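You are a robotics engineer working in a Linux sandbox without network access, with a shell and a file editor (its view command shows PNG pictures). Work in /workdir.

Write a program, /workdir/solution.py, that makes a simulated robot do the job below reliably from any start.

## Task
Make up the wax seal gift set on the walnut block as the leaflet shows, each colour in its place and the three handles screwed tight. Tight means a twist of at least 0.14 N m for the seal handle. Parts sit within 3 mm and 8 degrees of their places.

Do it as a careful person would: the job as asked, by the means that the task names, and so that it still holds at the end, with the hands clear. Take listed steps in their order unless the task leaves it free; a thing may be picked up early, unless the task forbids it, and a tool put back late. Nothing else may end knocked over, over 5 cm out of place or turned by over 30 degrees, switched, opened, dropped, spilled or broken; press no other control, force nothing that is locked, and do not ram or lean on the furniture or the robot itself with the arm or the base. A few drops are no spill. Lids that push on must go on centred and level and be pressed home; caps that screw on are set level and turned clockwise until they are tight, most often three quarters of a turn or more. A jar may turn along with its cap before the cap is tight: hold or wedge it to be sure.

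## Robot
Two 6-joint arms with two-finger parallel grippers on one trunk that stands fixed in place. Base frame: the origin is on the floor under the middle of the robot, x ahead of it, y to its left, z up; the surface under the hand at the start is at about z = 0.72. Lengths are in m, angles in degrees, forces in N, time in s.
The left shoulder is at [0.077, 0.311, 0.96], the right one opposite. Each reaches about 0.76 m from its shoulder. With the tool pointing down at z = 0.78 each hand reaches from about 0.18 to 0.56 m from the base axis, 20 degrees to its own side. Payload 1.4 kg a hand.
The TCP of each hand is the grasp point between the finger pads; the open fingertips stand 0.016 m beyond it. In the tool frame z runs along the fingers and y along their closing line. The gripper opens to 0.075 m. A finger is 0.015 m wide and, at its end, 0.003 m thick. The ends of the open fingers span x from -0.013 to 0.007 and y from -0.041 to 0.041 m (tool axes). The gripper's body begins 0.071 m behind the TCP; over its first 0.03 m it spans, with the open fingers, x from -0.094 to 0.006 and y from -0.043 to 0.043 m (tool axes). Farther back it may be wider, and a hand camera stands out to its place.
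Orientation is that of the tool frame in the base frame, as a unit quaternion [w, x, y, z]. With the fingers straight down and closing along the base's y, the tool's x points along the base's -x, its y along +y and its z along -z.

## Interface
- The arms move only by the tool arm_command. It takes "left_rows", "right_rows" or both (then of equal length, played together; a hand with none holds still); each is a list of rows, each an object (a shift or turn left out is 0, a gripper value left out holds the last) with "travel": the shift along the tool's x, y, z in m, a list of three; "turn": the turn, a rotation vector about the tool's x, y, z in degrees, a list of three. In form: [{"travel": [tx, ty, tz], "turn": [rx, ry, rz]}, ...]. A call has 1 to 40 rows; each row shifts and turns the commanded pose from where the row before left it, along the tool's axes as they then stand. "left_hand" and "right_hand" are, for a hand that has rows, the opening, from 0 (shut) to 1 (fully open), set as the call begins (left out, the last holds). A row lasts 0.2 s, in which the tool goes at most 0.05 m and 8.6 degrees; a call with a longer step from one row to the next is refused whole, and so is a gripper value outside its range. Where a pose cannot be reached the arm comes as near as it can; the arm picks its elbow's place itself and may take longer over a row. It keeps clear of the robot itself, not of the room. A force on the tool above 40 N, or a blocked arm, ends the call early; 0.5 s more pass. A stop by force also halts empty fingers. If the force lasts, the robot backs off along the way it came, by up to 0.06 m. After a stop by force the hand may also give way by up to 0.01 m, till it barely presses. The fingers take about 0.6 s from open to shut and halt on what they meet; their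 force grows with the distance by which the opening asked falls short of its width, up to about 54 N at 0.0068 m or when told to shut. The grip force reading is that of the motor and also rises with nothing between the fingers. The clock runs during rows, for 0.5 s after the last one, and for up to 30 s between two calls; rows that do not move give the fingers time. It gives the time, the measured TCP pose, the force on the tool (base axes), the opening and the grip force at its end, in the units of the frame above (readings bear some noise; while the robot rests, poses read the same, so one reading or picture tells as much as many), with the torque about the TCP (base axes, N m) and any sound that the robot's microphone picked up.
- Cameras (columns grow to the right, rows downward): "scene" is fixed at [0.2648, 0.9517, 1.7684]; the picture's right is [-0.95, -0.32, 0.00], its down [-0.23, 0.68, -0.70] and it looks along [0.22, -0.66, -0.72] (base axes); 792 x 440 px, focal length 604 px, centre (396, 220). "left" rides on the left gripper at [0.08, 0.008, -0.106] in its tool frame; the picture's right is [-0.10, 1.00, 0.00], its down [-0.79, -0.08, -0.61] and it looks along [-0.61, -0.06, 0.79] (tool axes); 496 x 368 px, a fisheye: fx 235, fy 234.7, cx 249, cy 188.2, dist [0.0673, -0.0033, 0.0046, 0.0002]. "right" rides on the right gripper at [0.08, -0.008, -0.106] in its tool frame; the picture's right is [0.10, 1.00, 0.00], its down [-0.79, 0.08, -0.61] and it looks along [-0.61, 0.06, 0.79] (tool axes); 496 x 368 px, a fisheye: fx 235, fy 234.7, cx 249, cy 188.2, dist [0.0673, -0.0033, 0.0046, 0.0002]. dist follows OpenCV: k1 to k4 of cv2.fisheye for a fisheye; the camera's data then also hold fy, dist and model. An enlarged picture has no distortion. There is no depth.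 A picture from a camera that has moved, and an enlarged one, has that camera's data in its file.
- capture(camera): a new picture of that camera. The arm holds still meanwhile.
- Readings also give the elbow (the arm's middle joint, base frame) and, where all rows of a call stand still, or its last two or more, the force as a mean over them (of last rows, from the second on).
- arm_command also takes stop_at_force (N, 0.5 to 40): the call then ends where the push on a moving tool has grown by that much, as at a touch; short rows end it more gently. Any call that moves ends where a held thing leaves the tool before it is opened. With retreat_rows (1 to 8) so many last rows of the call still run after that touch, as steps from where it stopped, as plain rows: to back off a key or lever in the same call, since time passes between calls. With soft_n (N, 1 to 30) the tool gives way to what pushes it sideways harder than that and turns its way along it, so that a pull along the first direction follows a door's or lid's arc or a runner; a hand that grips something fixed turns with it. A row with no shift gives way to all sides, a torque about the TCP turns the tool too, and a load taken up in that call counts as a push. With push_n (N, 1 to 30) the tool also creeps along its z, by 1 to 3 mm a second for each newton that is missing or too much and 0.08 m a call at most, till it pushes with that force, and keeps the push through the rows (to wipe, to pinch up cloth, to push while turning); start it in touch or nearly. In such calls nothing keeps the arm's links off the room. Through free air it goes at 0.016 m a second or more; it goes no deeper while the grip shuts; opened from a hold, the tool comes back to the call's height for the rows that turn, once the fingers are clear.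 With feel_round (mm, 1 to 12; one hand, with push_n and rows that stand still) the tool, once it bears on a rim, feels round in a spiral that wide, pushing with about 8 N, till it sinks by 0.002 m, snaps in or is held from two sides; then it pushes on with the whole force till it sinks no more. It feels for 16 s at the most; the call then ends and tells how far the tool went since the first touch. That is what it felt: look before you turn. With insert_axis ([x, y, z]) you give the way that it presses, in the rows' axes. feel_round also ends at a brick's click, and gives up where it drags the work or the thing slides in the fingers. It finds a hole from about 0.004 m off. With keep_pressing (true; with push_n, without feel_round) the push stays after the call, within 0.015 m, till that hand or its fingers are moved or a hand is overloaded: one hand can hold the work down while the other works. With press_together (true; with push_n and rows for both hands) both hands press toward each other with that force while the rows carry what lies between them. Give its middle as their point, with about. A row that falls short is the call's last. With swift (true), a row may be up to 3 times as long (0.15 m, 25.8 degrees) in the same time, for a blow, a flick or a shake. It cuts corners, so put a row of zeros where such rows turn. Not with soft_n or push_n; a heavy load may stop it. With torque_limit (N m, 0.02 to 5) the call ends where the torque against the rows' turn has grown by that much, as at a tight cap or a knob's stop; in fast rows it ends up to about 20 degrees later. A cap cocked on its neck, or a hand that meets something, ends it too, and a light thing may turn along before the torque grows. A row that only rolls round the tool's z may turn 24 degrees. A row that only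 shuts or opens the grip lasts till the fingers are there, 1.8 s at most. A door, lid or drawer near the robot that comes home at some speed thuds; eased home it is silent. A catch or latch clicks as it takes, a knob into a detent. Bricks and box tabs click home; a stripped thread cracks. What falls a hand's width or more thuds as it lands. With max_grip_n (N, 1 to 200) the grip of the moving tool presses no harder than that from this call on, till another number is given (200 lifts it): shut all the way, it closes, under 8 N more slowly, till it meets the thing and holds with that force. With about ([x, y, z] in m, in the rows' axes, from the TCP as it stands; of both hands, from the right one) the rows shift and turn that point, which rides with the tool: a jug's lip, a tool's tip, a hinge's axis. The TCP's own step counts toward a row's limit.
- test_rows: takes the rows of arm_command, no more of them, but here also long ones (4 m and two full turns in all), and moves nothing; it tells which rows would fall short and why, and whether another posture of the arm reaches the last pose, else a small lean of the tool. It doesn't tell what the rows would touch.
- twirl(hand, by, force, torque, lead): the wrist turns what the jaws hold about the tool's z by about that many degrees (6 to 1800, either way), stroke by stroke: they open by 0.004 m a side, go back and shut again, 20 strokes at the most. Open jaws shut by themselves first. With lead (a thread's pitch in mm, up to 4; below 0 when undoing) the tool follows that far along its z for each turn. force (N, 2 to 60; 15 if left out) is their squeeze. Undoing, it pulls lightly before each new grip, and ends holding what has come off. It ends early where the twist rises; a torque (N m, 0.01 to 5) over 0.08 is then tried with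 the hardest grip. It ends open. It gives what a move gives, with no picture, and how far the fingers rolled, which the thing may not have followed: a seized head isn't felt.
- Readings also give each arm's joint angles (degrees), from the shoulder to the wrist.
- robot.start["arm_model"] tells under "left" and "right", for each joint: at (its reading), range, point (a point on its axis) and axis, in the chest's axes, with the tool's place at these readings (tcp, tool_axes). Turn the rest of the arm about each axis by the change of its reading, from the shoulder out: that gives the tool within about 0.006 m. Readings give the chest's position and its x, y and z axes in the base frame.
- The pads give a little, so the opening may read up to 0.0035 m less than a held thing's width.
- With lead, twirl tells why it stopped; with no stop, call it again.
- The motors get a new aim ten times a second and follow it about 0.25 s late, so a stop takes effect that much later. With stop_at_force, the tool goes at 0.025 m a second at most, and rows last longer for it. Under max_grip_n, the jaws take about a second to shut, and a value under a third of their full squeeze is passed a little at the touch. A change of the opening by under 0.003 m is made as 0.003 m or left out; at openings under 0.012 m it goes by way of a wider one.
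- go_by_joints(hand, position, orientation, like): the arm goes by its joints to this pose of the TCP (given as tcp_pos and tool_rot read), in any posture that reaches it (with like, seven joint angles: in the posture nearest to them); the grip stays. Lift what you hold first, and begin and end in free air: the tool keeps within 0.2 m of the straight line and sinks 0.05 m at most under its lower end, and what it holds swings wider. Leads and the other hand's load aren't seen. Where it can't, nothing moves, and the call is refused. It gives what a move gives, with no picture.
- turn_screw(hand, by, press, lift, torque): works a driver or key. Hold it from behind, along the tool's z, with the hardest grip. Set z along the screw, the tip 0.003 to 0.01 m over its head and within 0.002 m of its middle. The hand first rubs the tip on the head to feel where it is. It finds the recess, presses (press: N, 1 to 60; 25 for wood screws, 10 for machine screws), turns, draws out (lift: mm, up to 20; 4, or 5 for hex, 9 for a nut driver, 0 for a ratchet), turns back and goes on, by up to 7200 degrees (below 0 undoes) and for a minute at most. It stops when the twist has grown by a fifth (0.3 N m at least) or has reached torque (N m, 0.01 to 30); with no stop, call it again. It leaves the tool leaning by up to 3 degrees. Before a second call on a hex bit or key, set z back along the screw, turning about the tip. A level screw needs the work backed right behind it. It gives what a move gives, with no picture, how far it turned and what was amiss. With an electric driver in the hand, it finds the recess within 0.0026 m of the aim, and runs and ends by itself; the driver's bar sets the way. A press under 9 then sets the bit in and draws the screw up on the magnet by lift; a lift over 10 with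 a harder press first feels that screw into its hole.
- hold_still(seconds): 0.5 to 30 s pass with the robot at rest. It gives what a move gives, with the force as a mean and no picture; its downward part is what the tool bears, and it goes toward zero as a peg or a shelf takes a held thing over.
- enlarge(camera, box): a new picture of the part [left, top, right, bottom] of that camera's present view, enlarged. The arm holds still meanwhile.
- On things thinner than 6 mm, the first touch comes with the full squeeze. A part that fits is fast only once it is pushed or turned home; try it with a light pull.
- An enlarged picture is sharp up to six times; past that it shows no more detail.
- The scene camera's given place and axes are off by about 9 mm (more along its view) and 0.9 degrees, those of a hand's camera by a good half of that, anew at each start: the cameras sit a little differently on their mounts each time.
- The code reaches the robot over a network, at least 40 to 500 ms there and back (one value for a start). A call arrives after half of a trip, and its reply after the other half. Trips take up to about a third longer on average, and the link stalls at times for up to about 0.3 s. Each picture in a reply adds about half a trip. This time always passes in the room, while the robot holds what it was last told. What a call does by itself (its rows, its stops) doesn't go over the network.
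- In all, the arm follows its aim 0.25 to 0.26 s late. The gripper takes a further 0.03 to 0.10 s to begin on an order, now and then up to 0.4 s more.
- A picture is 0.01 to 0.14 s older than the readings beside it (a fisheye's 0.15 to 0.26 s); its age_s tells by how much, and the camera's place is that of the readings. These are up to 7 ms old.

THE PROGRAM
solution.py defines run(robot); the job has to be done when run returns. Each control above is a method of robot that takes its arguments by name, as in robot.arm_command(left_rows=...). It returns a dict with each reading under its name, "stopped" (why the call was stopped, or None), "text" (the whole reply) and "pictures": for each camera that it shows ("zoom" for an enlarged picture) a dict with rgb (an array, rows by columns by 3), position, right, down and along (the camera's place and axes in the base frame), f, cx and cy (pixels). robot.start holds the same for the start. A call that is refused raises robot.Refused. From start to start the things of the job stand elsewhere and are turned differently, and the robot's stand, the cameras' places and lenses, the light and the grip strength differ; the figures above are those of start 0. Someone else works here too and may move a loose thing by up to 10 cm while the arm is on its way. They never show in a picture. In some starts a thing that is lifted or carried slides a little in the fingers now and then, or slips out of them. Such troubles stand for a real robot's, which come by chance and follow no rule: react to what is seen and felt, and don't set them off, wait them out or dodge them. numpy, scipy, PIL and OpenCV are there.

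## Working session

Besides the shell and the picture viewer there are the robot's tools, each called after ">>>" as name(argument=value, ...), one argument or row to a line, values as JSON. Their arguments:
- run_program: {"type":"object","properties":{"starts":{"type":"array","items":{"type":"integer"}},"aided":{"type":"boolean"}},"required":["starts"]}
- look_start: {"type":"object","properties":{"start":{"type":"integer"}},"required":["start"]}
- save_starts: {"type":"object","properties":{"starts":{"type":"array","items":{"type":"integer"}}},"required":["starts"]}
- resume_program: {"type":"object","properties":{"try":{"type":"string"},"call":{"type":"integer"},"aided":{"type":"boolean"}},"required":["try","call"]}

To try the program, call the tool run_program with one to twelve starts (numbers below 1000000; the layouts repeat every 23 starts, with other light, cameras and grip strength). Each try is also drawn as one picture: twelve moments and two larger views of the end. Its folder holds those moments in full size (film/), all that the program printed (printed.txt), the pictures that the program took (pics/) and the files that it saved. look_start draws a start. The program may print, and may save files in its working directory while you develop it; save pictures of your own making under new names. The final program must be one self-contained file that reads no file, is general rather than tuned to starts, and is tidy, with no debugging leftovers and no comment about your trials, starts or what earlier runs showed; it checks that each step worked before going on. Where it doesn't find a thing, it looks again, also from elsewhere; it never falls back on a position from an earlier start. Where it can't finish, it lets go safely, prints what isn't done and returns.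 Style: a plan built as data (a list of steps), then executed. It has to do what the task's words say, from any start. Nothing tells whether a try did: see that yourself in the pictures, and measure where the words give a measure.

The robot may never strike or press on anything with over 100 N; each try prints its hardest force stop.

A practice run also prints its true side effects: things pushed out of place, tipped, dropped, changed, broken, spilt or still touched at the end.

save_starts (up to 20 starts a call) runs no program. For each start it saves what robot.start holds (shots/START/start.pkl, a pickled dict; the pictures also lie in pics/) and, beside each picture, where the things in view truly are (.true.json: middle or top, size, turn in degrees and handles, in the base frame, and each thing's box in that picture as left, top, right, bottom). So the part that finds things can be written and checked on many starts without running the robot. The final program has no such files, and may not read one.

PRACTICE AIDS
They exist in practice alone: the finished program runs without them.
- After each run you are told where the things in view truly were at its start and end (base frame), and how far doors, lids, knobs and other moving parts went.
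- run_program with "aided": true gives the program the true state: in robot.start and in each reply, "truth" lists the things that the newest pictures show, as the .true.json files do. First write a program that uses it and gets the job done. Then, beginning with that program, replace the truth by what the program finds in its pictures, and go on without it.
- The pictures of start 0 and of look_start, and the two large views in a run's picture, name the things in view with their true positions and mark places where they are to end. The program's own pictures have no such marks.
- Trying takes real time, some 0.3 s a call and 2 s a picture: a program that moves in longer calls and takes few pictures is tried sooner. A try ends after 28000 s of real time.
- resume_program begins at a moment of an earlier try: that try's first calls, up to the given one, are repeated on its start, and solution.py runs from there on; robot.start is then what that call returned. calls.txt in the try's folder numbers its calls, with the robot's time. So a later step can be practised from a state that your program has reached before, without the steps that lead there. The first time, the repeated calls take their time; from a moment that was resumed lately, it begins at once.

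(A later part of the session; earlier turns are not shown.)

```bash
cd /workdir/dev; cat plan.py
```

```text
# ---------------------------------------------------------------- planning

MARGINS = (0, 1, 3, 7, 14)
NARROW_GAP = 3 * MM
HOVER = 45 * MM
SET_DOWN, MAKESHIFT, RAKING = 4.0, 3.0, 14.0


def gripper_points():
    """Points on the gripper, their margins' grades, and how far each moves along y with the opening and the grip."""
    rows = []
    for shape, side in ((FINGERS[-1], -0.5), (FINGERS[1], 0.5), (BODY, 0)):
        grade = 1 + (shape.surface[:, 2] < 4 * MM) + (shape.surface[:, 2] < -25 * MM)
        cells = np.round(shape.surface / np.array([0, 3.5, 7, 18])[grade, None] / MM)
        for i in np.unique(np.c_[cells, grade], axis=0, return_index=True)[1]:
            rows += [(*shape.surface[i], grade[i], side, 0)] + [(*shape.surface[i], 1, 0, side)] * int(grade[i] == 1)
    return np.array(rows)


GRIPPER = gripper_points()


class Obstacles:
    """The things on the table, each layer with a wider margin round them."""

    def __init__(self, things):
        self.relief = Relief(things, GROUND.heights)
        self.layers = np.array([self.relief.widened(mm).heights + mm * MM for mm in MARGINS])

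    def touches(self, points, layer, allowed=0.0):
        return (points[..., 2] + allowed < self.layers[(layer, *self.relief.cells(points))]).any(-1)

    def crowding(self, T, opening, width):
        """A cost for tool poses: 0 with ample room, more as the gripper nears things, infinite where it meets them."""
        points = GRIPPER[:, :3] + Y * (np.outer(opening, GRIPPER[:, 4]) + np.outer(width, GRIPPER[:, 5]))[..., None]
        points = points @ T[:, :3, :3].transpose(0, 2, 1) + T[:, None, :3, 3]
        grade = GRIPPER[:, 3].astype(int)
        near_leaflet = (points[..., 0] - 0.4 * (points[..., 2] - TABLE) - 0.15).max(1).clip(0, 0.1)
        yielding = np.outer((opening - width) * T[:, 2, 1], -GRIPPER[:, 4]).clip(0, 5 * MM)
        return np.where(self.touches(points, 0, 0.5 * MM + yielding), np.inf,
                        3 * self.touches(points, grade) + 0.7 * self.touches(points, grade + 1) + 10 * near_leaflet)

    def effort(self, hand, poses, opening, width):
        """A cost for tool poses that also counts how hard they are to reach."""
        T = poses.reshape(-1, 4, 4)
        opening, width = (np.broadcast_to(v, poses.shape[:-2]).ravel() for v in (opening, width))
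        cost = np.full(len(T), np.inf)
        open_to = np.flatnonzero((T[:, 2, :3] @ BODY.corners.T).min(1) + T[:, 2, 3] > TABLE)
        room = np.minimum(hand.room(T[open_to]) - 8 * abs(T[open_to, 2, 1]), hand.room(hovering(T[open_to], HOVER)) + 3)
        open_to, room = open_to[room > 7], room[room > 7]
        cost[open_to] = np.interp(room, [7, 12, 20, 45], [4, 2, 0.6, 0])
        across = -SIDE[hand.name] * apply(inv(hand.base), T[:, :3, 3])[:, 1]
        cost += np.interp(across, [0.05, 0.15, 0.25], [0, 1, 30])
        cost += np.interp(abs(T[:, 2, 1]), [0, 0.25, 0.5, 0.7, 0.8, 0.95], [0, 0.1, 0.9, 2.9, 8, 25])
        for i in np.array_split(open_to, len(open_to) // 500 + 1):
            cost[i] += self.crowding(T[i], opening[i], width[i])
        return cost.reshape(poses.shape[:-2])

    def risk(self, hand, path, opening):
        """A cost for leading the gripper and its load along a path."""
        points = GRIPPER[:, :3] + Y * (opening * GRIPPER[:, 4:5] + hand.width * GRIPPER[:, 5:6])
        if hand.load:
            points = np.r_[points, apply(inv(hand.load.hold), hand.load.part.form.shape.surface)]
        poses = np.array([hand.pose] + [T for A, B in zip([hand.pose] + path, path) for T in between(A, B, 0.01, 3)])
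        points = points @ poses[:, :3, :3].transpose(0, 2, 1) + poses[:, None, :3, 3]
        return (10 * self.touches(points, 2) + self.touches(points, 4, -15 * MM)).sum() + 0.05 * len(poses)

    def risk_at(self, T, opening):
        return self.touches(apply(T, GRIPPER[:, :3] + Y * opening * GRIPPER[:, 4:].sum(1, keepdims=True)), 4, -15 * MM)

    def is_free(self, spot, radius):
        low, high = (self.relief.cells(spot + d) for d in (-radius, radius))
        return self.relief.heights[low[0]:high[0], low[1]:high[1]].max() < TABLE + MM


def hovering(T, height):
    """Tool poses drawn back upward, without moving toward either finger."""
    closing, back = T[..., :3, 1], T.copy()
    back[..., :3, 3] += height * unit(Z - closing * closing[..., 2:])
    return back


def remote(hands, point):
    return min(length(hand.outward(point)) for hand in hands) > 0.64


@cache
def grips(form):
    """The tool's poses on a part: the ways to hold it, and the ways to take it that lead to them."""
    holds, takes, finger = [], [], FINGERS[1].surface
    for pinch in form.pinches:
        for lean in pinch.angles:
            local = tool_pose([0, 0, 0], 0, lean) @ shift(-PADS if pinch.depth is None else np.array([-0.5, 0, -12.5]) * MM)
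            if pinch.depth is not None:
                x, _, z = apply(local, finger).T
                local = shift(-Z * (z[abs(x) < 13 * MM].min() + pinch.depth * MM)) @ local
            width, cost = pinch.width * MM, pinch.cost + (pinch.depth is not None) * ((lean - 15) / 75) ** 2
            ways = [(0, pinch.gap * MM, 0), (0, NARROW_GAP, 0.8)]
            ways += [(side * skew, NARROW_GAP + skew / 8 * MM, skew / 8) for side in (-1, 1) for skew in pinch.skews]
            for skew, gap, extra in ways:
                askew = turn(X * skew, -Z * (pinch.depth or 0) * MM / 2)
                takes.append((pinch.place @ askew @ local, width + 2 * gap, cost + extra, len(holds)))
            holds.append((pinch.place @ local, width, cost))
    return [np.array(column) for column in zip(*holds)], [np.array(column) for column in zip(*takes)]


Take = namedtuple("Take", "hand grip hold opening width cost makeshift")
Rake = namedtuple("Rake", "hand grip path opening cost")


class Route:
    """How a part gets to its goal: straight, or by being set down on the table and taken anew."""

    def __init__(self, form, goal, hands, obstacles=None):
        self.form, self.goal, self.hands, self.obstacles = form, goal, hands, obstacles
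        (self.holds, self.widths, self.hold_costs), self.takes = grips(form)

    def placing(self, hand, poses, holds, widths):
        """The cost of each hold on the part at each pose, for each of its turns."""
        tools = self.form.turns[:, None] @ holds
        costs = [self.obstacles.effort(hand, T @ tools, widths + 2 * NARROW_GAP, widths) for T in poses.reshape(-1, 4, 4)]
        return np.reshape(costs, poses.shape[:-2] + tools.shape[:2])

    def arriving(self, hand, holds, widths, height=0):
        """The same at the goal, where it also counts whether the camera has a good view."""
        eyes = (self.goal @ self.form.turns[:, None] @ holds @ hand.mount)[..., :3, 3]
        poor_view = np.interp(angle(eyes - self.goal[:3, 3], Z), *self.form.views)
        return self.placing(hand, shift(height * Z) @ self.goal, holds, widths) + poor_view

    @cached_property
    def stops(self):
        """Poses in which to let go over free spots of the table; the first of each row is where the part settles."""
        form, stops = self.form, []
        for y in (-0.28, -0.14, 0, 0.14, 0.28):
            spots = [apply(self.hands[0].base, [x, y + aside, 0]) for x in (0.36, 0.32, 0.28) for aside in (0, 0.04, -0.04)]
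            spot = next((s for s in spots if self.obstacles.is_free(s, form.shape.radius + 0.025)), None)
            for up, yaw in product(form.rests[:form.stable] if spot is not None else [], range(0, 360, 20)):
                T = attitude(form, up, yaw, spot)
                if all(form.apart(T, row[0]) > 5 or length(T[:2, 3] - row[0][:2, 3]) > 0.1 for row in stops[-36:]):
                    row = [T @ turn(tip * (up is form.rests[0]), form.shape.middle) for tip in [0 * X] + form.tips]
                    stops.append([shift(Z * (TABLE + (3 if i else 0.5) * MM - apply(P, form.shape.corners)[:, 2].min())) @ P
                                  for i, P in enumerate(row)])
        return np.array(stops).reshape(-1, 1 + len(form.tips), 4, 4)

    def letting_go(self, hand, holds, widths):
        tipped = (np.arange(self.stops.shape[1]) > 0)[:, None, None]
        return self.placing(hand, self.stops, holds, widths) + tipped + SET_DOWN

    @cached_property
    def direct(self):
        return {hand: np.where(self.hold_costs < MAKESHIFT, self.arriving(hand, self.holds, self.widths).min(0), np.inf)
                for hand in self.hands}

    @cached_property
    def onward(self):
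        """The cost that remains from each hold, and from each stop."""
        letting = {hand: self.letting_go(hand, self.holds, self.widths).min(2) for hand in self.hands}
        from_hold = dict(self.direct)
        for _ in range(3):
            from_stop = np.min([(letting[hand][:, 0] - SET_DOWN + self.hold_costs + from_hold[hand]).min(1)
                                for hand in self.hands], 0)
            for hand in self.hands:
                by_stop = (letting[hand].min(1) + from_stop[:, None]).min(0, initial=np.inf)
                from_hold[hand] = np.minimum(self.direct[hand], by_stop)
        return from_hold, from_stop

    def take(self, T, surcharge):
        """The best way to take the part where it lies, or to rake it first. surcharge adds to the cost of a hand's poses."""
        poses, openings, costs, hold = self.takes
        on_part = self.form.turns[:, None] @ poses
        taking = {hand: self.obstacles.effort(hand, T @ on_part, openings, self.widths[hold]) + costs
                  + surcharge(hand, T @ on_part) for hand in self.hands}

        def best(remaining):
            hand = min(self.hands, key=lambda h: (taking[h] + remaining[h][hold]).min())
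            total = taking[hand] + remaining[hand][hold]
            k, i = np.unravel_index(total.argmin(), total.shape)
            return total[k, i], Take(hand, on_part[k, i], self.form.turns[k] @ self.holds[hold[i]], openings[i],
                                     self.widths[hold[i]], taking[hand][k, i], self.hold_costs[hold[i]] >= MAKESHIFT)

        total, take = best(self.direct)
        if total > SET_DOWN + 1.5:
            total, take = best(self.onward[0])
        take = take if total < np.inf else take._replace(cost=np.inf)
        if total == np.inf or remote(self.hands, apply(T, self.form.shape.middle)):
            return min(take, self.rake(T), key=lambda way: way.cost)
        return take

    def rake(self, T):
        """The best way to lay shut fingers flat over the crest of a far part and roll it nearer."""
        surface, relief = apply(T, self.form.shape.surface), Relief([(self.form.shape, T)])
        crest = surface[surface[:, 2] > surface[:, 2].max() - 2 * MM].mean(0)
        overlaps, fingers, rakes = np.arange(-4, 27, 3) * MM, np.r_[FINGERS[-1].surface, FINGERS[1].surface], []
        for hand, aside, lean, roll in product(self.hands, range(-12, 13, 4), (56, 62, 68, 72), (-90, 90)):
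            out = hand.outward(crest)
            flat = tool_pose(crest, bearing(out) + aside, lean) @ turn(Z * roll) @ shift(-16 * MM * Z)
            poses = np.array([shift(unit(out) * overlap) @ flat for overlap in overlaps])
            poses[:, 2, 3] -= [relief.gap(apply(P, fingers)).min() + 8 * MM for P in poses]
            blocked = self.obstacles.touches(surface - unit(out) * (overlaps - overlaps[0])[:, None, None], 4, (MARGINS[4] + 3) * MM)
            costs = RAKING + np.interp(hand.room(poses), [2.5, 15], [1.5, 0], left=np.inf) - overlaps / (6 * MM) + 6 * blocked
            costs += self.obstacles.crowding(poses, *np.zeros((2, len(poses)))) / 2 + abs(unit(out) @ T[:3, 2])
            k = 2 + costs[2:].argmin()
            path = [inv(T) @ shift(unit(out) * (overlaps[i] - overlaps[k])) @ poses[i] for i in range(k, -1, -1)]
            rakes.append(Rake(hand, path[0], path, 0, costs[k]))
        return min(rakes, key=lambda r: r.cost)

    def put(self, hand, hold, width, makeshift):
        """Where to bring the part as it is held: a pose or None, and whether that is the goal, which a makeshift hold rules out."""
        holds, widths = hold[None], np.array([width])
        at_goal = self.arriving(hand, holds, widths, 3 * MM)[:, 0] + (np.inf if makeshift else 0)
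        best = at_goal.min(), self.goal @ self.form.turns[at_goal.argmin()], True
        if best[0] > SET_DOWN + 1 and len(self.stops):
            total = self.letting_go(hand, holds, widths)[..., 0] + self.onward[1].clip(0, 50)[:, None, None]
            stop, tip, k = np.unravel_index(total.argmin(), total.shape)
            best = min(best, (total.min(), self.stops[stop, tip] @ self.form.turns[k], False), key=lambda b: b[0])
        return best[1] if best[0] < np.inf else None, best[2]
```

```bash
cd /workdir/dev; cat see.py; cat things.py
```

```text
# ---------------------------------------------------------------- finding things

NEAREST, CLOSE, LIKELY = 0.02, 0.3, 0.25


@dataclass(eq=False)
class Sighting:
    part: Part
    pose: np.ndarray
    score: float
    distance: float


def middle_of(part, T):
    return apply(T, part.form.shape.middle)


def nearest_turn(form, goal, T):
    return max(goal @ form.turns, key=lambda G: (G[:3, :3] * T[:3, :3]).sum())


def attitude(form, up, yaw, middle=(0, 0, 0)):
    """The pose of a part with its middle at a place and one of its directions pointing up."""
    return shift(middle) @ turn(Z * yaw) @ turn(swing(up, Z)) @ shift(-form.shape.middle)


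def silhouette(view, things, size=None, corner=0, scale=1):
    mask = np.zeros(size or view.rgb.shape[:2], np.uint8)
    for shape, T in things:
        for solid in shape.solids:
            points = apply(T, solid.corners)
            if ((points - view.eye) @ view.pose[:3, 2]).min() < NEAREST:
                points = apply(T, spread(*solid.ends, 0.01)[0])
                points = points[(points - view.eye) @ view.pose[:3, 2] > NEAREST]
            if len(points):
                pixels = (view.pixels(points) - corner) * scale
                cv2.fillConvexPoly(mask, cv2.convexHull(np.int32(np.rint(8 * pixels))), 1, shift=3)
    return mask.astype(np.float32)


def grown(mask, pixels):
    disc = cv2.getStructuringElement(cv2.MORPH_ELLIPSE, (2 * int(abs(pixels) + 0.5) + 1,) * 2)
    return (cv2.dilate if pixels > 0 else cv2.erode)(mask, disc)


def search_block(view, middle):
    """The poses near a place at which pale pockets in a green frame match the picture best."""
    step, half, reach = 4, np.array([23, 37]), 85
    pockets, top, border = np.zeros((3, *(2 * half[::-1] + 1)), np.float32)
    for place, outline in POCKETS.values():
        cv2.fillPoly(pockets, [np.int32(8 * ((outline(0) + place) / step + half))], 1, shift=3)
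    cv2.fillPoly(top, [np.int32(rectangle(145, 255) / step + half)], 1)
    cv2.polylines(border, [np.int32(rectangle(162, 272) / step + half)], True, 1, 3)
    pattern = np.dstack([pockets / pockets.sum() - (top - pockets) / (top - pockets).sum(), border / border.sum()])
    signs = np.dstack([view.likeness("pale"), view.likeness("green")])
    grid = np.dstack(np.meshgrid(*[np.arange(-reach, reach + 1) * step * MM] * 2, [0]))
    found = []
    for pitch, yaw in product((-6, -3, 0, 3, 6), range(0, 360, 5)):
        T = turn(view.pose[:3, 0] * pitch, view.eye) @ shift(middle) @ turn(Z * yaw)
        pixels = view.pixels(apply(T, grid))
        score = cv2.matchTemplate(sample(signs, pixels) * view.shows(pixels)[..., None], pattern, cv2.TM_CCORR)
        _, best, _, (i, j) = cv2.minMaxLoc(score)
        found.append((best, T @ shift(grid[j + half[1], i + half[0]])))
    return [T for _, T in sorted(found, key=lambda f: -f[0])[:8]]


def guesses(view, form, spot, evidence, earlier):
    """Poses near a spot at which a part, lying as it did earlier or another way, covers the evidence well."""
    cell, inner, outer = form.shape.radius / 16, 22, 36
    scale, centre = length(spot - view.eye) / view.f / cell, view.pixels(spot)
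    pixels = centre + np.dstack(np.meshgrid(*[np.arange(-outer, outer + 1)] * 2)) / scale
    patch = sample(evidence, pixels) * view.shows(pixels, 0)
    sight, tries, kept = unit(spot - view.eye), [], []
    poses = [shift(spot - apply(T, form.shape.middle)) @ T for T in earlier]
    poses += [attitude(form, up, yaw, spot) for up, yaw in product(form.rests + form.leanings, range(0, 360, form.yaw_step))]
    for i, T in enumerate(poses):
        mask = silhouette(view, [(form.skin, T)], (2 * inner + 1,) * 2, centre - inner / scale, scale)
        _, cover, _, place = cv2.minMaxLoc(cv2.matchTemplate(patch, mask, cv2.TM_CCORR))
        tries.append((cover * (1.05 if i < len(earlier) else form.usual(T) ** 0.5), T, place))
    tries.sort(key=lambda t: -t[0])
    for cover, T, place in tries:
        if len(kept) == form.guesses or (kept and cover < 0.7 * tries[0][0]):
            break
        if all(form.apart(T, other) > 20 for other in kept):
            ray = view.rays(centre + (np.array(place) + inner - outer) / scale)
            kept.append(shift(view.eye + ray * ((spot - view.eye) @ sight) / (ray @ sight) - spot) @ T)
    return kept


def landed(view, part, T):
    """The poses along the line of sight at which a part touches the ground, the nearest to the given one first."""
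    sight = unit(middle_of(part, T) - view.eye)
    ahead = FOOTING.landings(apply(T, part.form.shape.surface), sight, np.arange(-80, 80, 0.5) * MM)
    return [shift(sight * d) @ T for d in sorted(ahead, key=abs)] or [T]


def judge(view, part, T, like, clear, blockers):
    """Fits a part to the picture and rates how well its edges, its colour and its footing agree."""
    form, sight = part.form, middle_of(part, T) - view.eye
    distance, sight = length(sight), unit(sight)
    level = np.ptp(SURFACE.heights[SURFACE.cells(apply(T, form.shape.surface))]) < MM
    tilt = 2 if level and form.lean(T) < 1 else 8
    slack = (3 + 25 * distance * length(sight[:2]) / abs(sight[2])) / abs(sight[2])
    span = max(4.0, 3 * MM * view.f / distance)
    T, edges = fit(view, form.shape, T, [tilt, tilt, 8], 2.5 * np.eye(3) + np.outer(sight, sight) * slack / 2,
                   blockers, view.outline(part.colour), span)
    mask = silhouette(view, [(form.skin, T)])
    beside = grown(mask, span) * (1 - grown(silhouette(view, [(form.shape, T)]), 1)) * (4 if part.colour == "white" else 1)
    covered = (mask * like).sum()
    colour = covered / (covered + (mask * (1 - like) * clear).sum() + (beside * like).sum() + 1)
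    whole = min(1, 1.3 * covered / (mask.sum() + 1)) * view.shows(view.pixels(apply(T, form.shape.corners))).mean()
    lacking = landed(view, part, T)[0][:3, 3] - T[:3, 3]
    footing = 0.5 + 0.5 / (1 + (length(lacking) / MM / slack / 2) ** 2)
    footing *= np.interp(form.lean(T), [4, 10], [1, 0.7 if level else 1]) * np.interp(-sight[2], [0.2, 0.4], [0.3, 1])
    T = shift(lacking * np.interp(distance, [0.12, 0.3], [0.5, 1])) @ T
    return Sighting(part, T, edges * colour * np.sqrt(whole) * footing * form.usual(T), distance)


def colour_map(view, colour, faded):
    """How much each pixel looks like a part of this colour, given what of the fixture lies behind it."""
    like = view.likeness(colour, faded)
    if colour == "green":
        rim = silhouette(view, [(Shape(FRAME), HERE)]) * (1 - silhouette(view, [(Shape(BLOCK), HERE)]))
        return like * (1 - 0.5 * grown(rim, 4))
    if colour == "white":
        return like * (1 - 0.5 * grown(silhouette(view, [(FLOORS, HERE)]), 5))
    if colour == "gold":
        dull = np.clip(6 * (view.tone[..., 2] - 0.3), 0, 1) * (abs(view.tone[..., 1] - 0.35) < 0.3)
        return np.maximum(like, dull * (1 - grown(silhouette(view, [(FIXTURE, HERE)]), 4)))
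    return like


def identify(view, parts, spot, like, clear, blockers, earlier):
    """The best account of a patch of colour: one of some parts, as it was seen earlier or in a new pose."""
    def belief(new):
        form = new.part.form
        known = any(s.part is new.part and s.score > LIKELY and s.distance < CLOSE and form.apart(s.pose, new.pose) < 20
                    for s in earlier)
        return new.score * (1.3 if known and form.is_unclear(new.pose, unit(spot - view.eye)) else 1)

    earlier = [s for s in earlier if s.part in parts and length(middle_of(s.part, s.pose) - spot) < 0.06
               and silhouette(view, [(s.part.form.shape, s.pose)], (1, 1), view.pixels(spot)).any()]
    starts = [(s.part, s.pose) for s in earlier]
    starts += [(part, T) for part in parts
               for guess in guesses(view, part.form, spot, like - (1 - like) * clear, [s.pose for s in earlier if s.part is part])
               for T in landed(view, part, guess)]
    best = None
    while starts:
        new = max((judge(view, part, T, like, clear, blockers) for part, T in starts), key=belief)
        if best and new.score < best.score + 0.02:
            break
        best, starts = new, [(new.part, new.pose @ slide) for slide in new.part.form.slides]
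    return best


def detect(view, parts, blockers, earlier):
    """The parts that show in a picture."""
    found, blockers = [], list(blockers)
    taken = grown(silhouette(view, blockers), 2)
    for colour in dict.fromkeys(part.colour for part in parts):
        vivid, like = (colour_map(view, colour, faded) * (1 - taken) for faded in (False, True))
        left = grown(grown(np.uint8(vivid > 0.6), -3), 3)
        while left.any():
            _, labels, stats, centres = cv2.connectedComponentsWithStats(left)
            blob = 1 + stats[1:, cv2.CC_STAT_AREA].argmax()
            ray = view.rays(centres[blob])
            distance = min(GROUND.landings((view.eye - 8 * MM * Z)[None], ray, np.arange(0.04, 1, MM)), default=1)
            spot, area = view.eye + distance * ray, stats[blob, cv2.CC_STAT_AREA] * (distance / view.f / MM) ** 2
            fitting = [p for p in parts if p.colour == colour and 0.12 * (p.form.shape.radius / MM) ** 2 < area < 4000]
            on_table = -0.34 < spot[0] < 0.3 and abs(spot[1]) < 0.56
            best = on_table and identify(view, fitting, spot, like, 1 - taken, blockers + [(RAISED, HERE)], earlier)
            if best and best.score > 0.15:
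                found.append(best)
                blockers.append((best.part.form.shape, best.pose))
                mask = grown(silhouette(view, blockers[-1:]), MM * view.f / distance)
                taken, like = np.maximum(taken, mask), like * (1 - mask)
                left = grown(grown(left * np.uint8(1 - mask), -3), 3)
            else:
                left[labels == blob] = 0
    return found


def refit(view, part, T, blockers, turns, shifts, pivot=None, starts=(HERE,)):
    """The pose of a part that is known to be about somewhere, and how well it fits."""
    span, blockers = MM * view.f / length(middle_of(part, T) - view.eye), blockers + [(RAISED, HERE)]

    def best_from(poses, spans):
        return max((fit(view, part.form.shape, P, turns, shifts, blockers, view.outline(part.colour), span * mm, T, pivot)
                    for P, mm in product(poses, spans)), key=lambda f: f[1])

    found, _ = best_from([start @ T for start in starts], (1.5, 4))
    return best_from([found @ slide for slide in [HERE, *part.form.slides]], (1, 2.5))


def in_fingers(view, part, T, tool, blockers, firm):
    """The pose of a held part and how well it fits. That it has swung or slid is believed only if that fits better.

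    Nor is a firm hold readily taken to have crept on the pads."""
    closing, pads = tool[:3, 1], apply(tool, 10 * MM * Z)
    across, spin = np.outer(closing, closing), np.outer(T[:3, 2], T[:3, 2])
    turns, shifts, pivot = 1.5 * np.eye(3) + 7 * (across + spin), 3 * np.eye(3) - 2 * across, apply(inv(T), pads)
    kept = refit(view, part, T, blockers, turns, shifts, pivot)
    if firm:
        unmoved = refit(view, part, T, blockers, turns, 0.15 * np.eye(3) + 0.3 * across, pivot)
        kept = unmoved if unmoved[1] > kept[1] - 0.05 else kept
    if kept[1] > 0.55:
        return kept
    slides = [shift(tool[:3, :3] @ [x * MM, 0, z * MM]) @ turn(closing * swung, pads)
              for x, z in ((0, 0), (7, 0), (-7, 0), (0, 6)) for swung in (0, 15, -15)]
    slid = refit(view, part, T, blockers, turns, shifts, pivot, slides)
    return slid if slid[1] > kept[1] + 0.12 else kept


def astray(view, form, T, goal):
    """How far the corners of a part seem from their places at the most; depth, which shows less well, counts less."""
    corners = apply(T, form.shape.corners)
    off, sight = corners - apply(nearest_turn(form, goal, T), form.shape.corners), unit(corners - view.eye)
    return length(off - 0.5 * sight * (off * sight).sum(1, keepdims=True)).max()


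class Landmarks:
    """The edges that a picture should show of the fixture and of the parts that are in their places."""
    middle = np.zeros(3)

    def __init__(self, view, fixture, placed, blockers, gap):
        found, fixture = [], (fixture, HERE)
        for thing in [fixture, *placed]:
            shape, T = thing
            points, along, outline = shape.edges(apply(inv(T), view.eye), gap)
            points, along = apply(T, points), along @ T[:3, :3].T
            keep = view.shows(view.pixels(points)) & ((points[:, 2] > 0.5 * MM) | (thing is fixture))
            keep[keep] = ~view.hidden(points[keep], blockers + [other for other in placed if other is not thing])
            found.append((points[keep], along[keep], outline[keep] & (thing is fixture)))
        self.found = [np.concatenate(x) for x in zip(*found)]

    def edges(self, eye, gap):
        return self.found


def localise(view, tool, point, placed, blockers):
    """The tool's pose as the set in a picture tells it, and how much of the block's top (0 to 1) bears that out."""
    top = ring(np.array(list(product(range(-70, 71, 10), range(-125, 126, 10)))), 0) * MM
    shown = (view.shows(view.pixels(top)) & ~view.hidden(top, blockers)).mean()
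    if shown < 0.08:
        return tool, 0.0
    span, pale = MM * view.f / length(point - view.eye), view.likeness("pale")
    marks = Landmarks(view, FIXTURE, placed, blockers, 5 * MM / span)
    starts = [(0, 0, 1.5), (0, 0, 4), *ring(polygon(6, 4), 2)]
    T, score = max((fit(view, marks, shift(view.pose[:3, :2] @ [x, y] * MM), 0.8, 3, [], pale, max(3, span * mm), HERE, tool[:3, 3])
                    for x, y, mm in starts), key=lambda f: f[1])
    return inv(T) @ tool, shown * (score > 0.3)


def orient(view, tool, point, placed, blockers):
    """The tool's pose as the board's edges tell it, or None. As they leave much open, it comes with a covariance (mm, degrees)."""
    span, cork = MM * view.f / length(point - view.eye), view.likeness("cork")
    marks = Landmarks(view, BARE, placed, blockers, MM)
    starts = [(0, 0, 2), (0, 0, 5), *ring(polygon(6, 5), 2.5), *ring(polygon(10, 11), 2.5)]
    T, score = max((fit(view, marks, shift(view.pose[:3, :2] @ [x, y] * MM), 0.7, 5, [], cork, max(3, span * mm), HERE, tool[:3, 3])
                    for x, y, mm in starts), key=lambda f: f[1] - 0.01 * length(apply(f[0], point) - point) / MM)
    if score < 0.45 or not (found := edge_marks(view, marks, T, cork, [], 2)):
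        return None
    points, pull, place, weight = found
    J = np.c_[unit(pull), np.radians(np.cross(points - tool[:3, 3], unit(pull))) / MM] / 1.3
    return inv(T) @ tool, inv(J.T @ (J * met(place, weight)[:, None]) + 1e-4 * np.eye(6))


# ---------------------------------------------------------------- the kit
# Sizes are in mm. Places are given in the block's frame: from the middle of its top, x from the lettering to
# the far edge, z up.

TABLE, POCKET_DEPTH = -28 * MM, 6.8 * MM
POCKETS = {
    "slot 1": ((0, 105), lambda e: rectangle(91.7 + 2 * e, 14.2 + 2 * e)),
    "slot 2": ((0, 75), lambda e: rectangle(91.7 + 2 * e, 14.2 + 2 * e)),
    "slot 3": ((0, 45), lambda e: rectangle(91.7 + 2 * e, 14.2 + 2 * e)),
    "slot 4": ((0, 15), lambda e: rectangle(91.7 + 2 * e, 14.2 + 2 * e)),
    "round pocket": ((-36, -98), lambda e: polygon(16, 19.8 + e)),
    "triangular pocket": ((-32, -40), lambda e: polygon(3, 10.5 + e, 180)),
    "hexagonal pocket": ((36, -100), lambda e: polygon(6, 14 + e)),
    "square pocket": ((36, -40), lambda e: polygon(4, 12.5 + e)),
}
BOARD, PEG_STRIP = box((-120, -370, -28), (120, 370, -19), 1), box((20, -355, -19), (70, -175, -13), 0.6)
FRAME, BLOCK = box((-89.8, -144.8, -19), (89.8, 144.8, -10.3)), box((-75, -130, -10), (75, 130, 0))
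PEGS = [prism(polygon(8, 3) + (45, y), -13, -4) for y in (-200, -265, -330)]


class Fixture(Shape):
    """The block in its frame on the board. Of the pockets, the rims show and a part of the pale floors.

    These floors count as its outlines; without pockets, the cork board's own outline does."""

    def __init__(self, pockets):
        super().__init__(BOARD, PEG_STRIP, FRAME, BLOCK, *PEGS)
        self.feet = [ring(rectangle(151.5, 261.5), -10.3) * MM, ring(rectangle(178, 287.5), -19) * MM]
        self.rings = [[ring(outline(e) + middle, z) * MM for e, z in ((0, -6.6), (0, -1), (0.75, 0))]
                      for middle, outline in pockets]

    def edges(self, eye, gap):
        def sides(loop):
            return unit(np.roll(loop, -1, 0) - loop)

        def depth_inside(points, loop):
            seen = eye + (points - eye) * (loop[0, 2] - eye[2]) / (points[:, 2:] - eye[2])
            return ((seen[:, None] - loop) * np.cross(Z, sides(loop))).sum(-1).min(1)

        points, along, outline = super().edges(eye, gap)
        found = [(points, along, outline & (not self.rings))]
        for loop in self.feet:
            points, i = spread(loop, np.roll(loop, -1, 0), 3 * gap)
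            keep = RAISED.entry(eye, points) > 0.99
            found.append((points[keep], sides(loop)[i][keep], np.zeros(keep.sum(), bool)))
        for loops in self.rings:
            for loop in loops:
                points, i = spread(loop, np.roll(loop, -1, 0), gap)
                inside = [depth_inside(points, other) for other in loops if other is not loop]
                pale = np.min(inside, 0) > 0
                keep = pale | ((loop is loops[2]) & (inside[0] < -3 * MM))
                found.append((points[keep], -sides(loop)[i][keep], pale[keep]))
        return [np.concatenate(x) for x in zip(*found)]


class Relief:
    """The heights of what is on the table, on a grid of millimetres."""
    HALF = np.array([420, 640])

    def __init__(self, things=(), heights=None):
        self.heights = np.full(2 * self.HALF, TABLE, np.float32) if heights is None else heights.copy()
        for shape, T in things:
            for solid in shape.solids:
                corners = self.cells(apply(T, solid.corners))
                i, j = np.mgrid[tuple(slice(c.min(), c.max() + 1) for c in corners)]
                planes = solid.planes @ inv(T)
                side = (np.dstack([i, j]) - self.HALF) * MM @ planes[:, :2].T + planes[:, 3]
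                level = -side / np.where(abs(planes[:, 2]) < 1e-6, 1e-6, planes[:, 2])
                top, bottom = level[..., planes[:, 2] > -1e-6].min(-1), level[..., planes[:, 2] <= -1e-6].max(-1)
                self.heights[i, j] = np.maximum(self.heights[i, j], np.where(top > bottom, top, TABLE))

    def cells(self, points):
        return tuple(np.clip(np.rint(points[..., k] / MM).astype(int) + n, 0, 2 * n - 1) for k, n in enumerate(self.HALF))

    def pocketed(self):
        heights = self.heights.copy()
        for middle, outline in POCKETS.values():
            cv2.fillConvexPoly(heights, np.int32(np.rint(outline(0) + middle + self.HALF))[:, ::-1], -POCKET_DEPTH)
        return Relief(heights=heights)

    def widened(self, mm):
        return Relief(heights=(cv2.dilate if mm > 0 else cv2.erode)(self.heights, np.ones((2 * abs(mm) + 1,) * 2)))

    def gap(self, points):
        return points[..., 2] - self.heights[self.cells(points)]

    def landings(self, points, direction, ahead):
        """The distances ahead at which points that go in a direction touch down."""
        down = self.gap(points + ahead[:, None, None] * direction).min(1) <= 0
        return ahead[1:][down[1:] & ~down[:-1]]


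FIXTURE, BARE, RAISED, HERE = Fixture(POCKETS.values()), Fixture([]), Shape(BOARD, FRAME, BLOCK), np.eye(4)
FLOORS = Shape(*[prism(outline(-1) + middle, -4, -3) for middle, outline in POCKETS.values()])
GROUND = Relief([(FIXTURE, HERE)])
SURFACE = GROUND.pocketed()
FOOTING = SURFACE.widened(-4)


def tilted(tilt, headings):
    return [(turn(Z * heading) @ turn(Y * tilt))[:3, 2] for heading in headings]


def spins(count, axis=Z, about=(0, 0, 0)):
    return np.array([turn(axis * 360 * i / count, about) for i in range(count)])


# Where a part may be pinched. The place is a frame on the part with the pads closing along y and the tool coming
# down z, leaning by one of the angles. The fingertips go this deep below it; None puts the pads' middle on it.
# The pads may also meet the part askew by one of the skews; it then rolls into line with them.
Pinch = namedtuple("Pinch", "place width gap angles depth skews cost")


class Form:
    """A kind of part. rests and leanings are its directions that point up when it lies level or against something,
    turns are those that leave it as it was, slides those that leave most of its edges in line, and from its tips
    it falls back by itself when it is let go. views tells how ill it is judged, by the sight's angle to the vertical.
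    Along scooping, in mm, a slanting fingertip goes toward it on the ground."""
    tips, slides, stable, play, scooping = [], [], 1, 2.5 * MM, [-2]
    views = [0, 25, 66, 81], [1.5, 0, 0, 2.5]

    def lean(self, T):
        return min(angle(T[2, :3], up) for up in self.rests)

    def usual(self, T):
        return np.interp(T[2, :3] @ self.rests[0], [-0.9, -0.1, 1], [0.55, 0.88, 1])

    def is_unclear(self, T, sight):
        """Whether a view hardly shows which way round the part lies."""
        return False

    def as_felt(self, hold, width):
        """The hold that agrees with the width between the fingers."""
        return hold

    def apart(self, A, B):
        """The angle between two poses."""
        traces = (A[:3, :3].T @ B[:3, :3] * self.turns[:, :3, :3]).sum((1, 2))
        return np.degrees(np.arccos(np.clip((traces.max() - 1) / 2, -1, 1)))


class Stick(Form):
    shape = skin = Shape(prism(rectangle(90, 13), 0, 15, rounding=1.4))
    rests, leanings, yaw_step, guesses = [Z, Y], [unit(Z + Y), unit(Z - Y)], 6, 4
    turns = (spins(2)[:, None] @ spins(2, X, shape.middle)).reshape(-1, 4, 4)
    tips, stable, squeeze = [30 * X, -30 * X], 2, 20
    slides = [shift(11 * MM * X), shift(-11 * MM * X)]
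    views = [0, 25, 54, 63, 81], [1.5, 0, 0, 1.5, 3.5]
    pinches = [Pinch(shift([x * MM, 0, 7.5 * MM]) @ turn(X * roll) @ shift(Z * height / 2 * MM), width, 7,
                     range(-45, 61, 15), depth, skews, abs(x) / 50 + cost)
               for x in (-24, 0, 24) for roll, width, height, depth, skews, cost in (
                   (0, 13, 15, 7, [12], 0), (0, 13, 15, 4.5, [12], 1.25), (0, 13, 15, 11, [24, 33], 3),
                   (90, 15, 13, 6, [12], 0.5), (90, 15, 13, 3.5, [12], 1.75), (90, 15, 13, 8.5, [24, 33], 3))]

    def as_felt(self, hold, width):
        return hold if (abs(hold[1, 1]) > 0.7) == (width < 14 * MM) else turn(X * 90, self.shape.middle) @ hold


class TeaLight(Form):
    shape, skin = Shape(lathe((0, 18.55), (15.8, 18.55))), Shape(lathe((15.3, 18.55), (15.8, 18.55)))
    rests, leanings, yaw_step, guesses = [Z], tilted(22, [0]), 45, 5
    turns, squeeze = spins(36), 10
    pinches = [Pinch(shift(16 * MM * Z), 38, 8, range(-30, 51, 10), 8, [], 0)]


class Die(Form):
    yaw_step, guesses, squeeze, stable, tips = 12, 10, 40, 2, [30 * X, -30 * X, 30 * Y, -30 * Y]

    def __init__(self, sides, inner, phase=0):
        stud = lathe((16, 3.95), (23.5, 3.95), (25, 2.95), sides=20)
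        self.shape = self.skin = Shape(prism(polygon(sides, inner, phase), 0, 16, rounding=0.3), stud)
        headings = np.linspace(0, 360 / sides, 12 // sides, endpoint=False)
        self.rests = [Z] + tilted(90, [phase + 180])
        self.leanings = tilted(21, headings) + tilted(42, headings) + tilted(150, headings[::2])
        self.turns = spins(sides)
        by_stud = [Pinch(shift(25 * MM * Z) @ turn(Z * spin), 7.9, 4.5, range(-60, 101, 10), 8, [], 0)
                   for spin in range(0, 360 // sides, 15)]
        edge = turn(Z * (phase + 180)) @ shift(np.array([inner * (2 if sides == 3 else 1), 0, 8]) * MM) @ turn(Y * 90)
        by_faces = [Pinch(edge @ turn(Z * spin), 16, 6, range(-45, 46, 15), 13 if sides == 3 else 6.5, [12, 24], 1)
                    for spin in (90, -90)]
        by_sides = [Pinch(shift(8 * MM * Z) @ turn(X * flip) @ shift(8 * MM * Z) @ turn(Z * (phase + spin)),
                          inner * (3 if sides == 3 else 2), 6, range(-45, 61, 15), 10, [], 2)
                    for flip in (0, 180) for spin in (90, -90)]
        self.pinches = by_stud + by_faces + by_sides

    def is_unclear(self, T, sight):
        return abs(T[2, 2]) < 0.5 and abs(T[:3, 2] @ sight) > 0.57


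class Handle(Form):
    shape = Shape(lathe((0, 7.9), (12, 7.9)), lathe((12, 7.9), (16.5, 9.4), (26, 6.9)),
                  lathe((26, 6.9), (50, 13.45), (66, 13.45), (70, 11.3), (75, 5.9)))
    skin = Shape(*shape.solids[1:])
    rests, leanings, yaw_step, guesses = tilted(83, [0]) + [Z], tilted(105, [0]), 10, 5
    turns, tips, squeeze, play, scooping = spins(60), [18 * Y, -18 * Y], 40, 4 * MM, range(-6, 5, 2)
    views = [9, 15, 25, 66, 81], [8, 1, 0, 0, 2.5]
    pinches = [Pinch(shift(58 * MM * Z), 27, 11, [*range(-150, -29, 15), *range(15, 151, 9)], None, [], 0)]
    pinches += [Pinch(shift(55 * MM * Z) @ turn(Y * 90) @ turn(Z * spin), 27, 6, range(-45, 46, 9), depth, [], cost)
                for depth, cost in ((6, 3), (1, 4.5), (-2, 7)) for spin in (0, 180)]


Part = namedtuple("Part", "name colour form")
STICK, HANDLE = Stick(), Handle()
PARTS = {part.name: part for part in [
    Part("red stick", "red", STICK), Part("green stick", "green", STICK),
    Part("blue stick", "blue", STICK), Part("purple stick", "purple", STICK),
    Part("tea light", "white", TeaLight()),
    Part("pink handle", "pink", HANDLE), Part("teal handle", "teal", HANDLE), Part("yellow handle", "gold", HANDLE),
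    Part("triangular die", "gold", Die(3, 10, 180)), Part("square die", "gold", Die(4, 12)),
    Part("hexagonal die", "gold", Die(6, 13.5)),
]}
```

```bash
cd /workdir/dev; cat tr.py; cat build.py; cat sm.sh; cat mo.py; ls ../runs | tail -40; ls ../runs/042_start147 ../runs/043_start22
```

```text
# ---- development tracing
import pickle, time, base64, traceback
np.set_printoptions(precision=1, suppress=True, linewidth=250)
_T = dict(calls=0, t=0, truth=None, views=[], marks=[], f=open("trace.txt", "w", buffering=1), t0=time.process_time())
def note(*a): print("%3d %4.0f" % (_T["calls"], _T["t"]), *a, file=_T["f"])
def _p(T): return "%s r%s" % (T[:3, 3] * 1000, turn_of(T))
class Recorder:
    def __init__(s, robot):
        s.robot, s.start, s.Refused = robot, robot.start, robot.Refused
        if RESUME:
            s.start = s.hold_still(seconds=.5)
            s.start["pictures"] = {n: s.capture(camera=n)["pictures"][n] for n in SIDE}
    def __getattr__(s, k):
        def call(**a):
            r = getattr(s.robot, k)(**a); _T["calls"] += 1; _T["t"] = r.get("time_s", _T["t"])
            if "truth" in r: _T["truth"] = [t for t in r["truth"] if "size" in t]
            if k == "arm_command":
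                h = "left" if "left_rows" in a else "right"; F = np.array(r[h + "_contact_force"])
                odd = [l for l in r["text"].split("\n") if ":" not in l[:26] or any(w in l.lower() for w in ("sound", "hear", "short", "reach"))]
                odd = [l for l in odd if l.strip() and "joints allow" not in l]
                if r["stopped"] or odd or length(F) > 12: note("  !", h, "F", F, r["stopped"] or "", " | ".join(odd)[:260])
            return r
        return call
def _wrap(cls, name, after=None, before=None):
    f = getattr(cls, name)
    def g(self, *a, **k):
        b = before(self, *a, **k) if before else None
        r = f(self, *a, **k)
        if after: after(r, b, self, *a, **k)
        return r
    setattr(cls, name, g)
def _view(v, b, h, window):
    v.rec = dict(call=_T["calls"], hand=h.name, window=list(window), pose=v.pose, f=v.f, centre=v.centre, items=[], truth=_T["truth"], reading=h.reading, base=h.base, bias=h.bias, mount=h.mount, width=h.width, joints=h.read("joint angles"), error=h.error, load=h.load and (h.load.part.name, h.load.hold))
    _T["views"].append(v.rec)
_wrap(Hand, "enlarge", _view)
_wrap(Hand, "calibrate", lambda r, b, h: note("calibrate", h.name, r, _p(inv(b) @ h.mount)), lambda h: h.mount)
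_localise, _fit = localise, fit
def fit(*a, **k):
    r = _fit(*a, **k); _T["q"] = max(_T.get("q", 0), r[1]); return r
def localise(view, tool, point, placed, blockers):
    _T["q"] = 0; T, shown = _localise(view, tool, point, placed, blockers); r, p = offset(tool, T)
    if _T["q"]: note("   loc q%.2f shown%.2f" % (_T["q"], shown), r, p * 1000)
    view.rec["loc"], view.rec["shown"], view.rec["blockers"], view.rec["point"] = _T["q"], shown, len(blockers), point
    view.rec["placed"] = dict(_T["bench"].placed)
    if shown: view.rec["pose"] = T @ view.rec["mount"]
    return T, shown
_wrap(Bench, "__init__", lambda r, b, s, robot: _T.update(bench=s))
_orient = orient
def orient(view, tool, *a):
    _T["q"] = 0; r = _orient(view, tool, *a); _T["oriented"] = r and (_T["q"], tool); return r
def _observed(v, b, s, h, *a, **k):
    v.rec["pose"] = v.pose
    if _T.get("oriented"): note("   board q%.2f" % _T["oriented"][0], offset(_T["oriented"][1], h.pose)[0], offset(_T["oriented"][1], h.pose)[1] * 1000)
    _T["oriented"] = None
_wrap(Bench, "observe", _observed)
def _learnt(r, b, h, tool, *a, **k):
    if len(h.anchors) > b[0]: note("   anchor", h.name, len(h.anchors), "innov", b[1][0], b[1][1] * 1000, "bias", h.bias, "base", inv(h.base)[:3, 3] * 1000)
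_wrap(Hand, "correct", _learnt, lambda h, tool, *a, **k: (len(h.anchors), offset(h.reckoned(), tool)))
_detect = detect
def detect(view, *a):
    S = _detect(view, *a); view.rec["items"] += [(s.part.name, s.pose, s.score) for s in S]
    note("   see", "; ".join("%s %.2f %s t%.0f" % (s.part.name[:9], s.score, (middle_of(s.part, s.pose) * 1000).round().astype(int), angle(s.pose[:3, 2], Z)) + (" " + _near(s.part, s.pose)) * bool(s.distance < .3 and s.score > .4) for s in S))
    return S
_refit, _astray = refit, astray
def refit(view, part, T, *a, **k):
    r = _refit(view, part, T, *a, **k)
    view.rec["items"].append((part.name, *r)); d = offset(T @ shift(part.form.shape.middle), r[0] @ shift(part.form.shape.middle))
    note("   fit", part.name, "q%.2f" % r[1], "at", r[0][:3, 3] * 1000, "t%.1f" % angle(r[0][:3, 2], Z), "moved", d[0], d[1] * 1000, _near(part, r[0]))
    return r
_inf = in_fingers
def in_fingers(view, part, *a, **k):
    r = _inf(view, part, *a, **k)
    if r[0] is not view.rec["items"][-1][1]: view.rec["items"].append((part.name, *r)); note("   fit", part.name, "q%.2f" % r[1], "at", r[0][:3, 3] * 1000, "t%.1f" % angle(r[0][:3, 2], Z), "chosen", _near(part, r[0]))
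    return r
def astray(*a):
    r = _T["astray"] = _astray(*a); return r
def _near(part, T):
    if not _T["truth"]: return ""
    B = [t for v in _T["views"] for t in v["truth"] or [] if "walnut" in t["name"]]
    if not B: return ""
    o = np.array(B[0]["centre"]) + [0, 0, .01]; c = middle_of(part, T)
    t = min([t for t in _T["truth"] if part.name.split()[-1] in t["name"]], key=lambda t: length(t["centre"] - o - c), default=None)
    return "" if t is None else "TRUE%s t%s" % (((t["centre"] - o - c) * 1000).round().astype(int), t["tilt"])
def _take(k, b, R, T, sur):
    G = T @ k.grip
    if isinstance(k, Rake): return note(" RAKE", k.hand.name, "cost %.1f n%d lean%.0f room%.0f" % (k.cost, len(k.path), angle(G[:3, 2], -Z), k.hand.room(G)), "at", middle_of(PARTS["pink handle"], T) * 1000)
    note(" take", k.hand.name, "MAKESHIFT" * int(k.makeshift), "cost %.1f w%.0f open%.0f lean%.0f roll%.0f skew%.0f room%.0f" % (k.cost, k.width * 1000, k.opening * 1000, angle(G[:3, 2], -Z), angle(G[:3, 1], Z) - 90, length(offset(k.grip, k.hold)[0]), k.hand.room(G)))
_wrap(Route, "take", _take)
_wrap(Bench, "draw_near", lambda r, *a: note(" DRAWN"))
_wrap(Route, "put", lambda r, *a, **k: note(" put", r[1], r[0] is not None and _p(r[0])))
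_wrap(Hand, "shut", lambda r, b, h, f: note("  shut w%.1f g%s" % (h.width * 1000, h.read("finger_force")), "F", h.read("contact_force")))
_wrap(Bench, "sits", lambda r, b, s, v, h, n, *a: note(" sits", n, r, "%.1f" % (_T.get("astray", 0) * 1000)))
_wrap(Bench, "stroke", lambda r, b, s, n, d: note(" stroke", r[0].name, len(r[1]) * 6, "lean%.0f" % angle(r[1][0][:3, 2], -Z)))
_wrap(Bench, "examine", lambda r, b, s, h, n, d: note("  gap %.1f" % ((s.placed[n][2, 3] - s.placed[d][2, 3] - SCREWED_HOME) * 1000), "err", h.error[1] * 1000, "F", h.read("contact_force"), "M", h.read("wrist_torque")))
def _settled(r, b, h):
    d = length(h.reading[:3, 3] - b[0][:3, 3]) * 1000; _T.setdefault("settles", []).append((_T["calls"] - b[1], d))
    if _T["calls"] - b[1] > 2 or d > 3: note("   settle", h.name, _T["calls"] - b[1], "%.1f" % d, np.array(h.read("joint angles")).round().astype(int))
_wrap(Hand, "settle", _settled, lambda h: (h.reading, _T["calls"]))
_wrap(Hand, "follow", lambda r, b, h, poses, *a, **k: k.get("pressing") and note("  pressed", offset(poses[-1], h.pose)[1] * 1000, offset(poses[-1], h.pose)[0], "F", h.read("contact_force"), "M", h.read("wrist_torque"), "w%.1f" % (h.width * 1000)))
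_wrap(Hand, "follow", lambda r, b, h, poses, *a, **k: h.load and len(poses) == 3 and not k and note("  lag", offset(poses[-1], h.pose)[1] * 1000))
_hc = highest_corner
def highest_corner(*a):
    r = _hc(*a); note("  corner %.1f" % (r * 1000)); return r
import sys
_wrap(Bench, "recover", None, lambda s: note("RECOVER", "" if isinstance(sys.exc_info()[1], Setback) else "CRASH " + traceback.format_exc()))
_init = Setback.__init__
def _said(s, *a):
    note("SETBACK", *a); _init(s, *a); _T["setbacks"] = _T.get("setbacks", 0) + 1
    if _T["setbacks"] > LIMIT: raise _Enough
class _Enough(BaseException): pass
Setback.__init__ = _said
def _state(b):
    return dict(hands=[dict(mount=h.mount, base=h.base, error=h.error, bias=h.bias, doubt=h.doubt, aim=h.aim, anchors=list(h.anchors), parked=h.parked) for h in b.hands], sightings=[(s.part.name, s.pose, s.score, s.distance) for s in b.sightings], placed=dict(b.placed))
_attempt = attempt
def attempt(bench, step, *a, **k):
    i = PLAN.index(step)
    if RESUME:
        S = pickle.loads(base64.b64decode(RESUME))
        if i < S["step"] and not _T.get("resumed"): return True
        if i == S["step"] and not _T.get("resumed"):
            _T["resumed"] = True; _T["calls"] += S["call"]
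            for h, d in zip(bench.hands, S["hands"]): h.__dict__.update(d)
            bench.sightings = [Sighting(PARTS[n], *r) for n, *r in S["sightings"]]; bench.placed = S["placed"]
    if STEPS and i not in STEPS: return True
    note("STEP", i, step.aim, "cpu %.0f" % (time.process_time() - _T["t0"])); _T["marks"].append(dict(_state(bench), step=i, call=_T["calls"]))
    return _attempt(bench, step, *a, **k)
_run = run
def run(robot):
    try: _run(Recorder(robot))
    except _Enough: print("dev limit on setbacks")
    except Exception: note("CRASH", traceback.format_exc()); raise
    finally:
        note("END cpu %.0f rss %d" % (time.process_time() - _T["t0"], __import__("resource").getrusage(0).ru_maxrss / 1024)); pickle.dump(dict(views=_T["views"], marks=_T["marks"], settles=_T.get("settles")), open("log.pkl", "wb"))
"""build.py [final | steps=0,1,5 | resume=RUN,START,STEP]"""
import sys,glob,pickle,base64
A=dict(a.split('=') if '=' in a else (a,1) for a in sys.argv[1:])
s=''.join(open(f'/workdir/dev/{f}.py').read() for f in 'geo vis things hand see plan work job'.split())
if 'final' not in A:
    R=''
    if 'resume' in A:
        run,start,step=map(int,A['resume'].split(',')); d=glob.glob(f'/workdir/runs/{run:03d}_start{start}')[0]
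        m=[m for m in pickle.load(open(d+'/log.pkl','rb'))['marks'] if m['step']==step][0]; R=base64.b64encode(pickle.dumps(m)).decode(); print(d.split('/')[-1],'call',m['call'])
    s+='\nLIMIT=%s'%A.get('limit',4)+'\nRESUME=%r\nSTEPS=%r\n'%(R,[int(x) for x in A['steps'].split(',')] if 'steps' in A else None)+open('/workdir/dev/tr.py').read()
if 'exp' in A: s+=open('/workdir/dev/%s.py'%A['exp']).read()
open('/workdir/solution.py','w').write(s); compile(s,'s','exec')
#!/bin/bash
# one line per start: steps, | = goal put, S = set down, c = insertion try, X = setback, t = stroke
for d in /workdir/runs/$(printf %03d $1)_start*; do echo -n "${d##*start}> "; awk '/STEP/{if(n!="")printf "%s:%s ", n, c; n=$4; c=""} /put True/{c=c"|"} /put False/{c=c"S"} /corner/{c=c"c"} /SETBACK/{c=c"X"} / stroke /{c=c"T"} /shut w2[4-7].* g[3-9][0-9]\.|shut w2[4-7].* g[4-9]/{k++} /END/{e=$0} END{printf "%s:%s [%s]\n", n, c, e}' $d/trace.txt | sed -E 's/\b[0-9]+: //g'; done
"""mo.py RUN start:call ... [cols= w=] raw pictures (o: with overlay)"""
import sys; from ov import *
A=dict(a.split('=') for a in sys.argv[2:] if '=' in a); ims=[]
for a in sys.argv[2:]:
    if '=' in a: continue
    s,c=a.split(':'); o=c.endswith('o'); c=c.rstrip('o')
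    if c.startswith('f'):
        f=sorted(glob.glob(rundir(sys.argv[1],s)+'/film/*.png'))[int(c[1:])]; im=Image.open(f).convert('RGB'); c=f.split('/')[-1]
    else:
        r=views(sys.argv[1],s)[int(c)]; v=getview(sys.argv[1],s,r)
        im=Image.fromarray(overlay(v,[(FIXTURE,HERE,(0,255,255))]*('loc' in r)+[(PARTS[n].form.shape,T,(255,0,255)) for n,T,q in r['items']]) if o else v.rgb)
    ImageDraw.Draw(im).text((3,15),'%s:%s'%(s,c),fill=(255,255,0)); ims.append(np.array(im))
mont(ims,cols=int(A.get('cols',3)),w=int(A['w']) if 'w' in A else None)
039_start108
039_start111
039_start112
039_start113
039_start93
039_start94
040_start103
040_start104
040_start108
040_start113
040_start81
040_start85
040_start86
040_start90
040_start98
040_start99
041_start115
041_start118
041_start119
041_start120
041_start123
041_start125
041_start130
041_start131
041_start133
041_start134
042_start139
042_start140
042_start147
042_start151
042_start152
042_start158
042_start160
042_start177
042_start190
042_start22
043_start147
043_start160
043_start170
043_start22
../runs/042_start147:
calls.txt
film
film.png
pics
printed.txt
solution.py

../runs/043_start22:
calls.txt
film
film.png
log.pkl
pics
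printed.txt
solution.py
trace.txt
```

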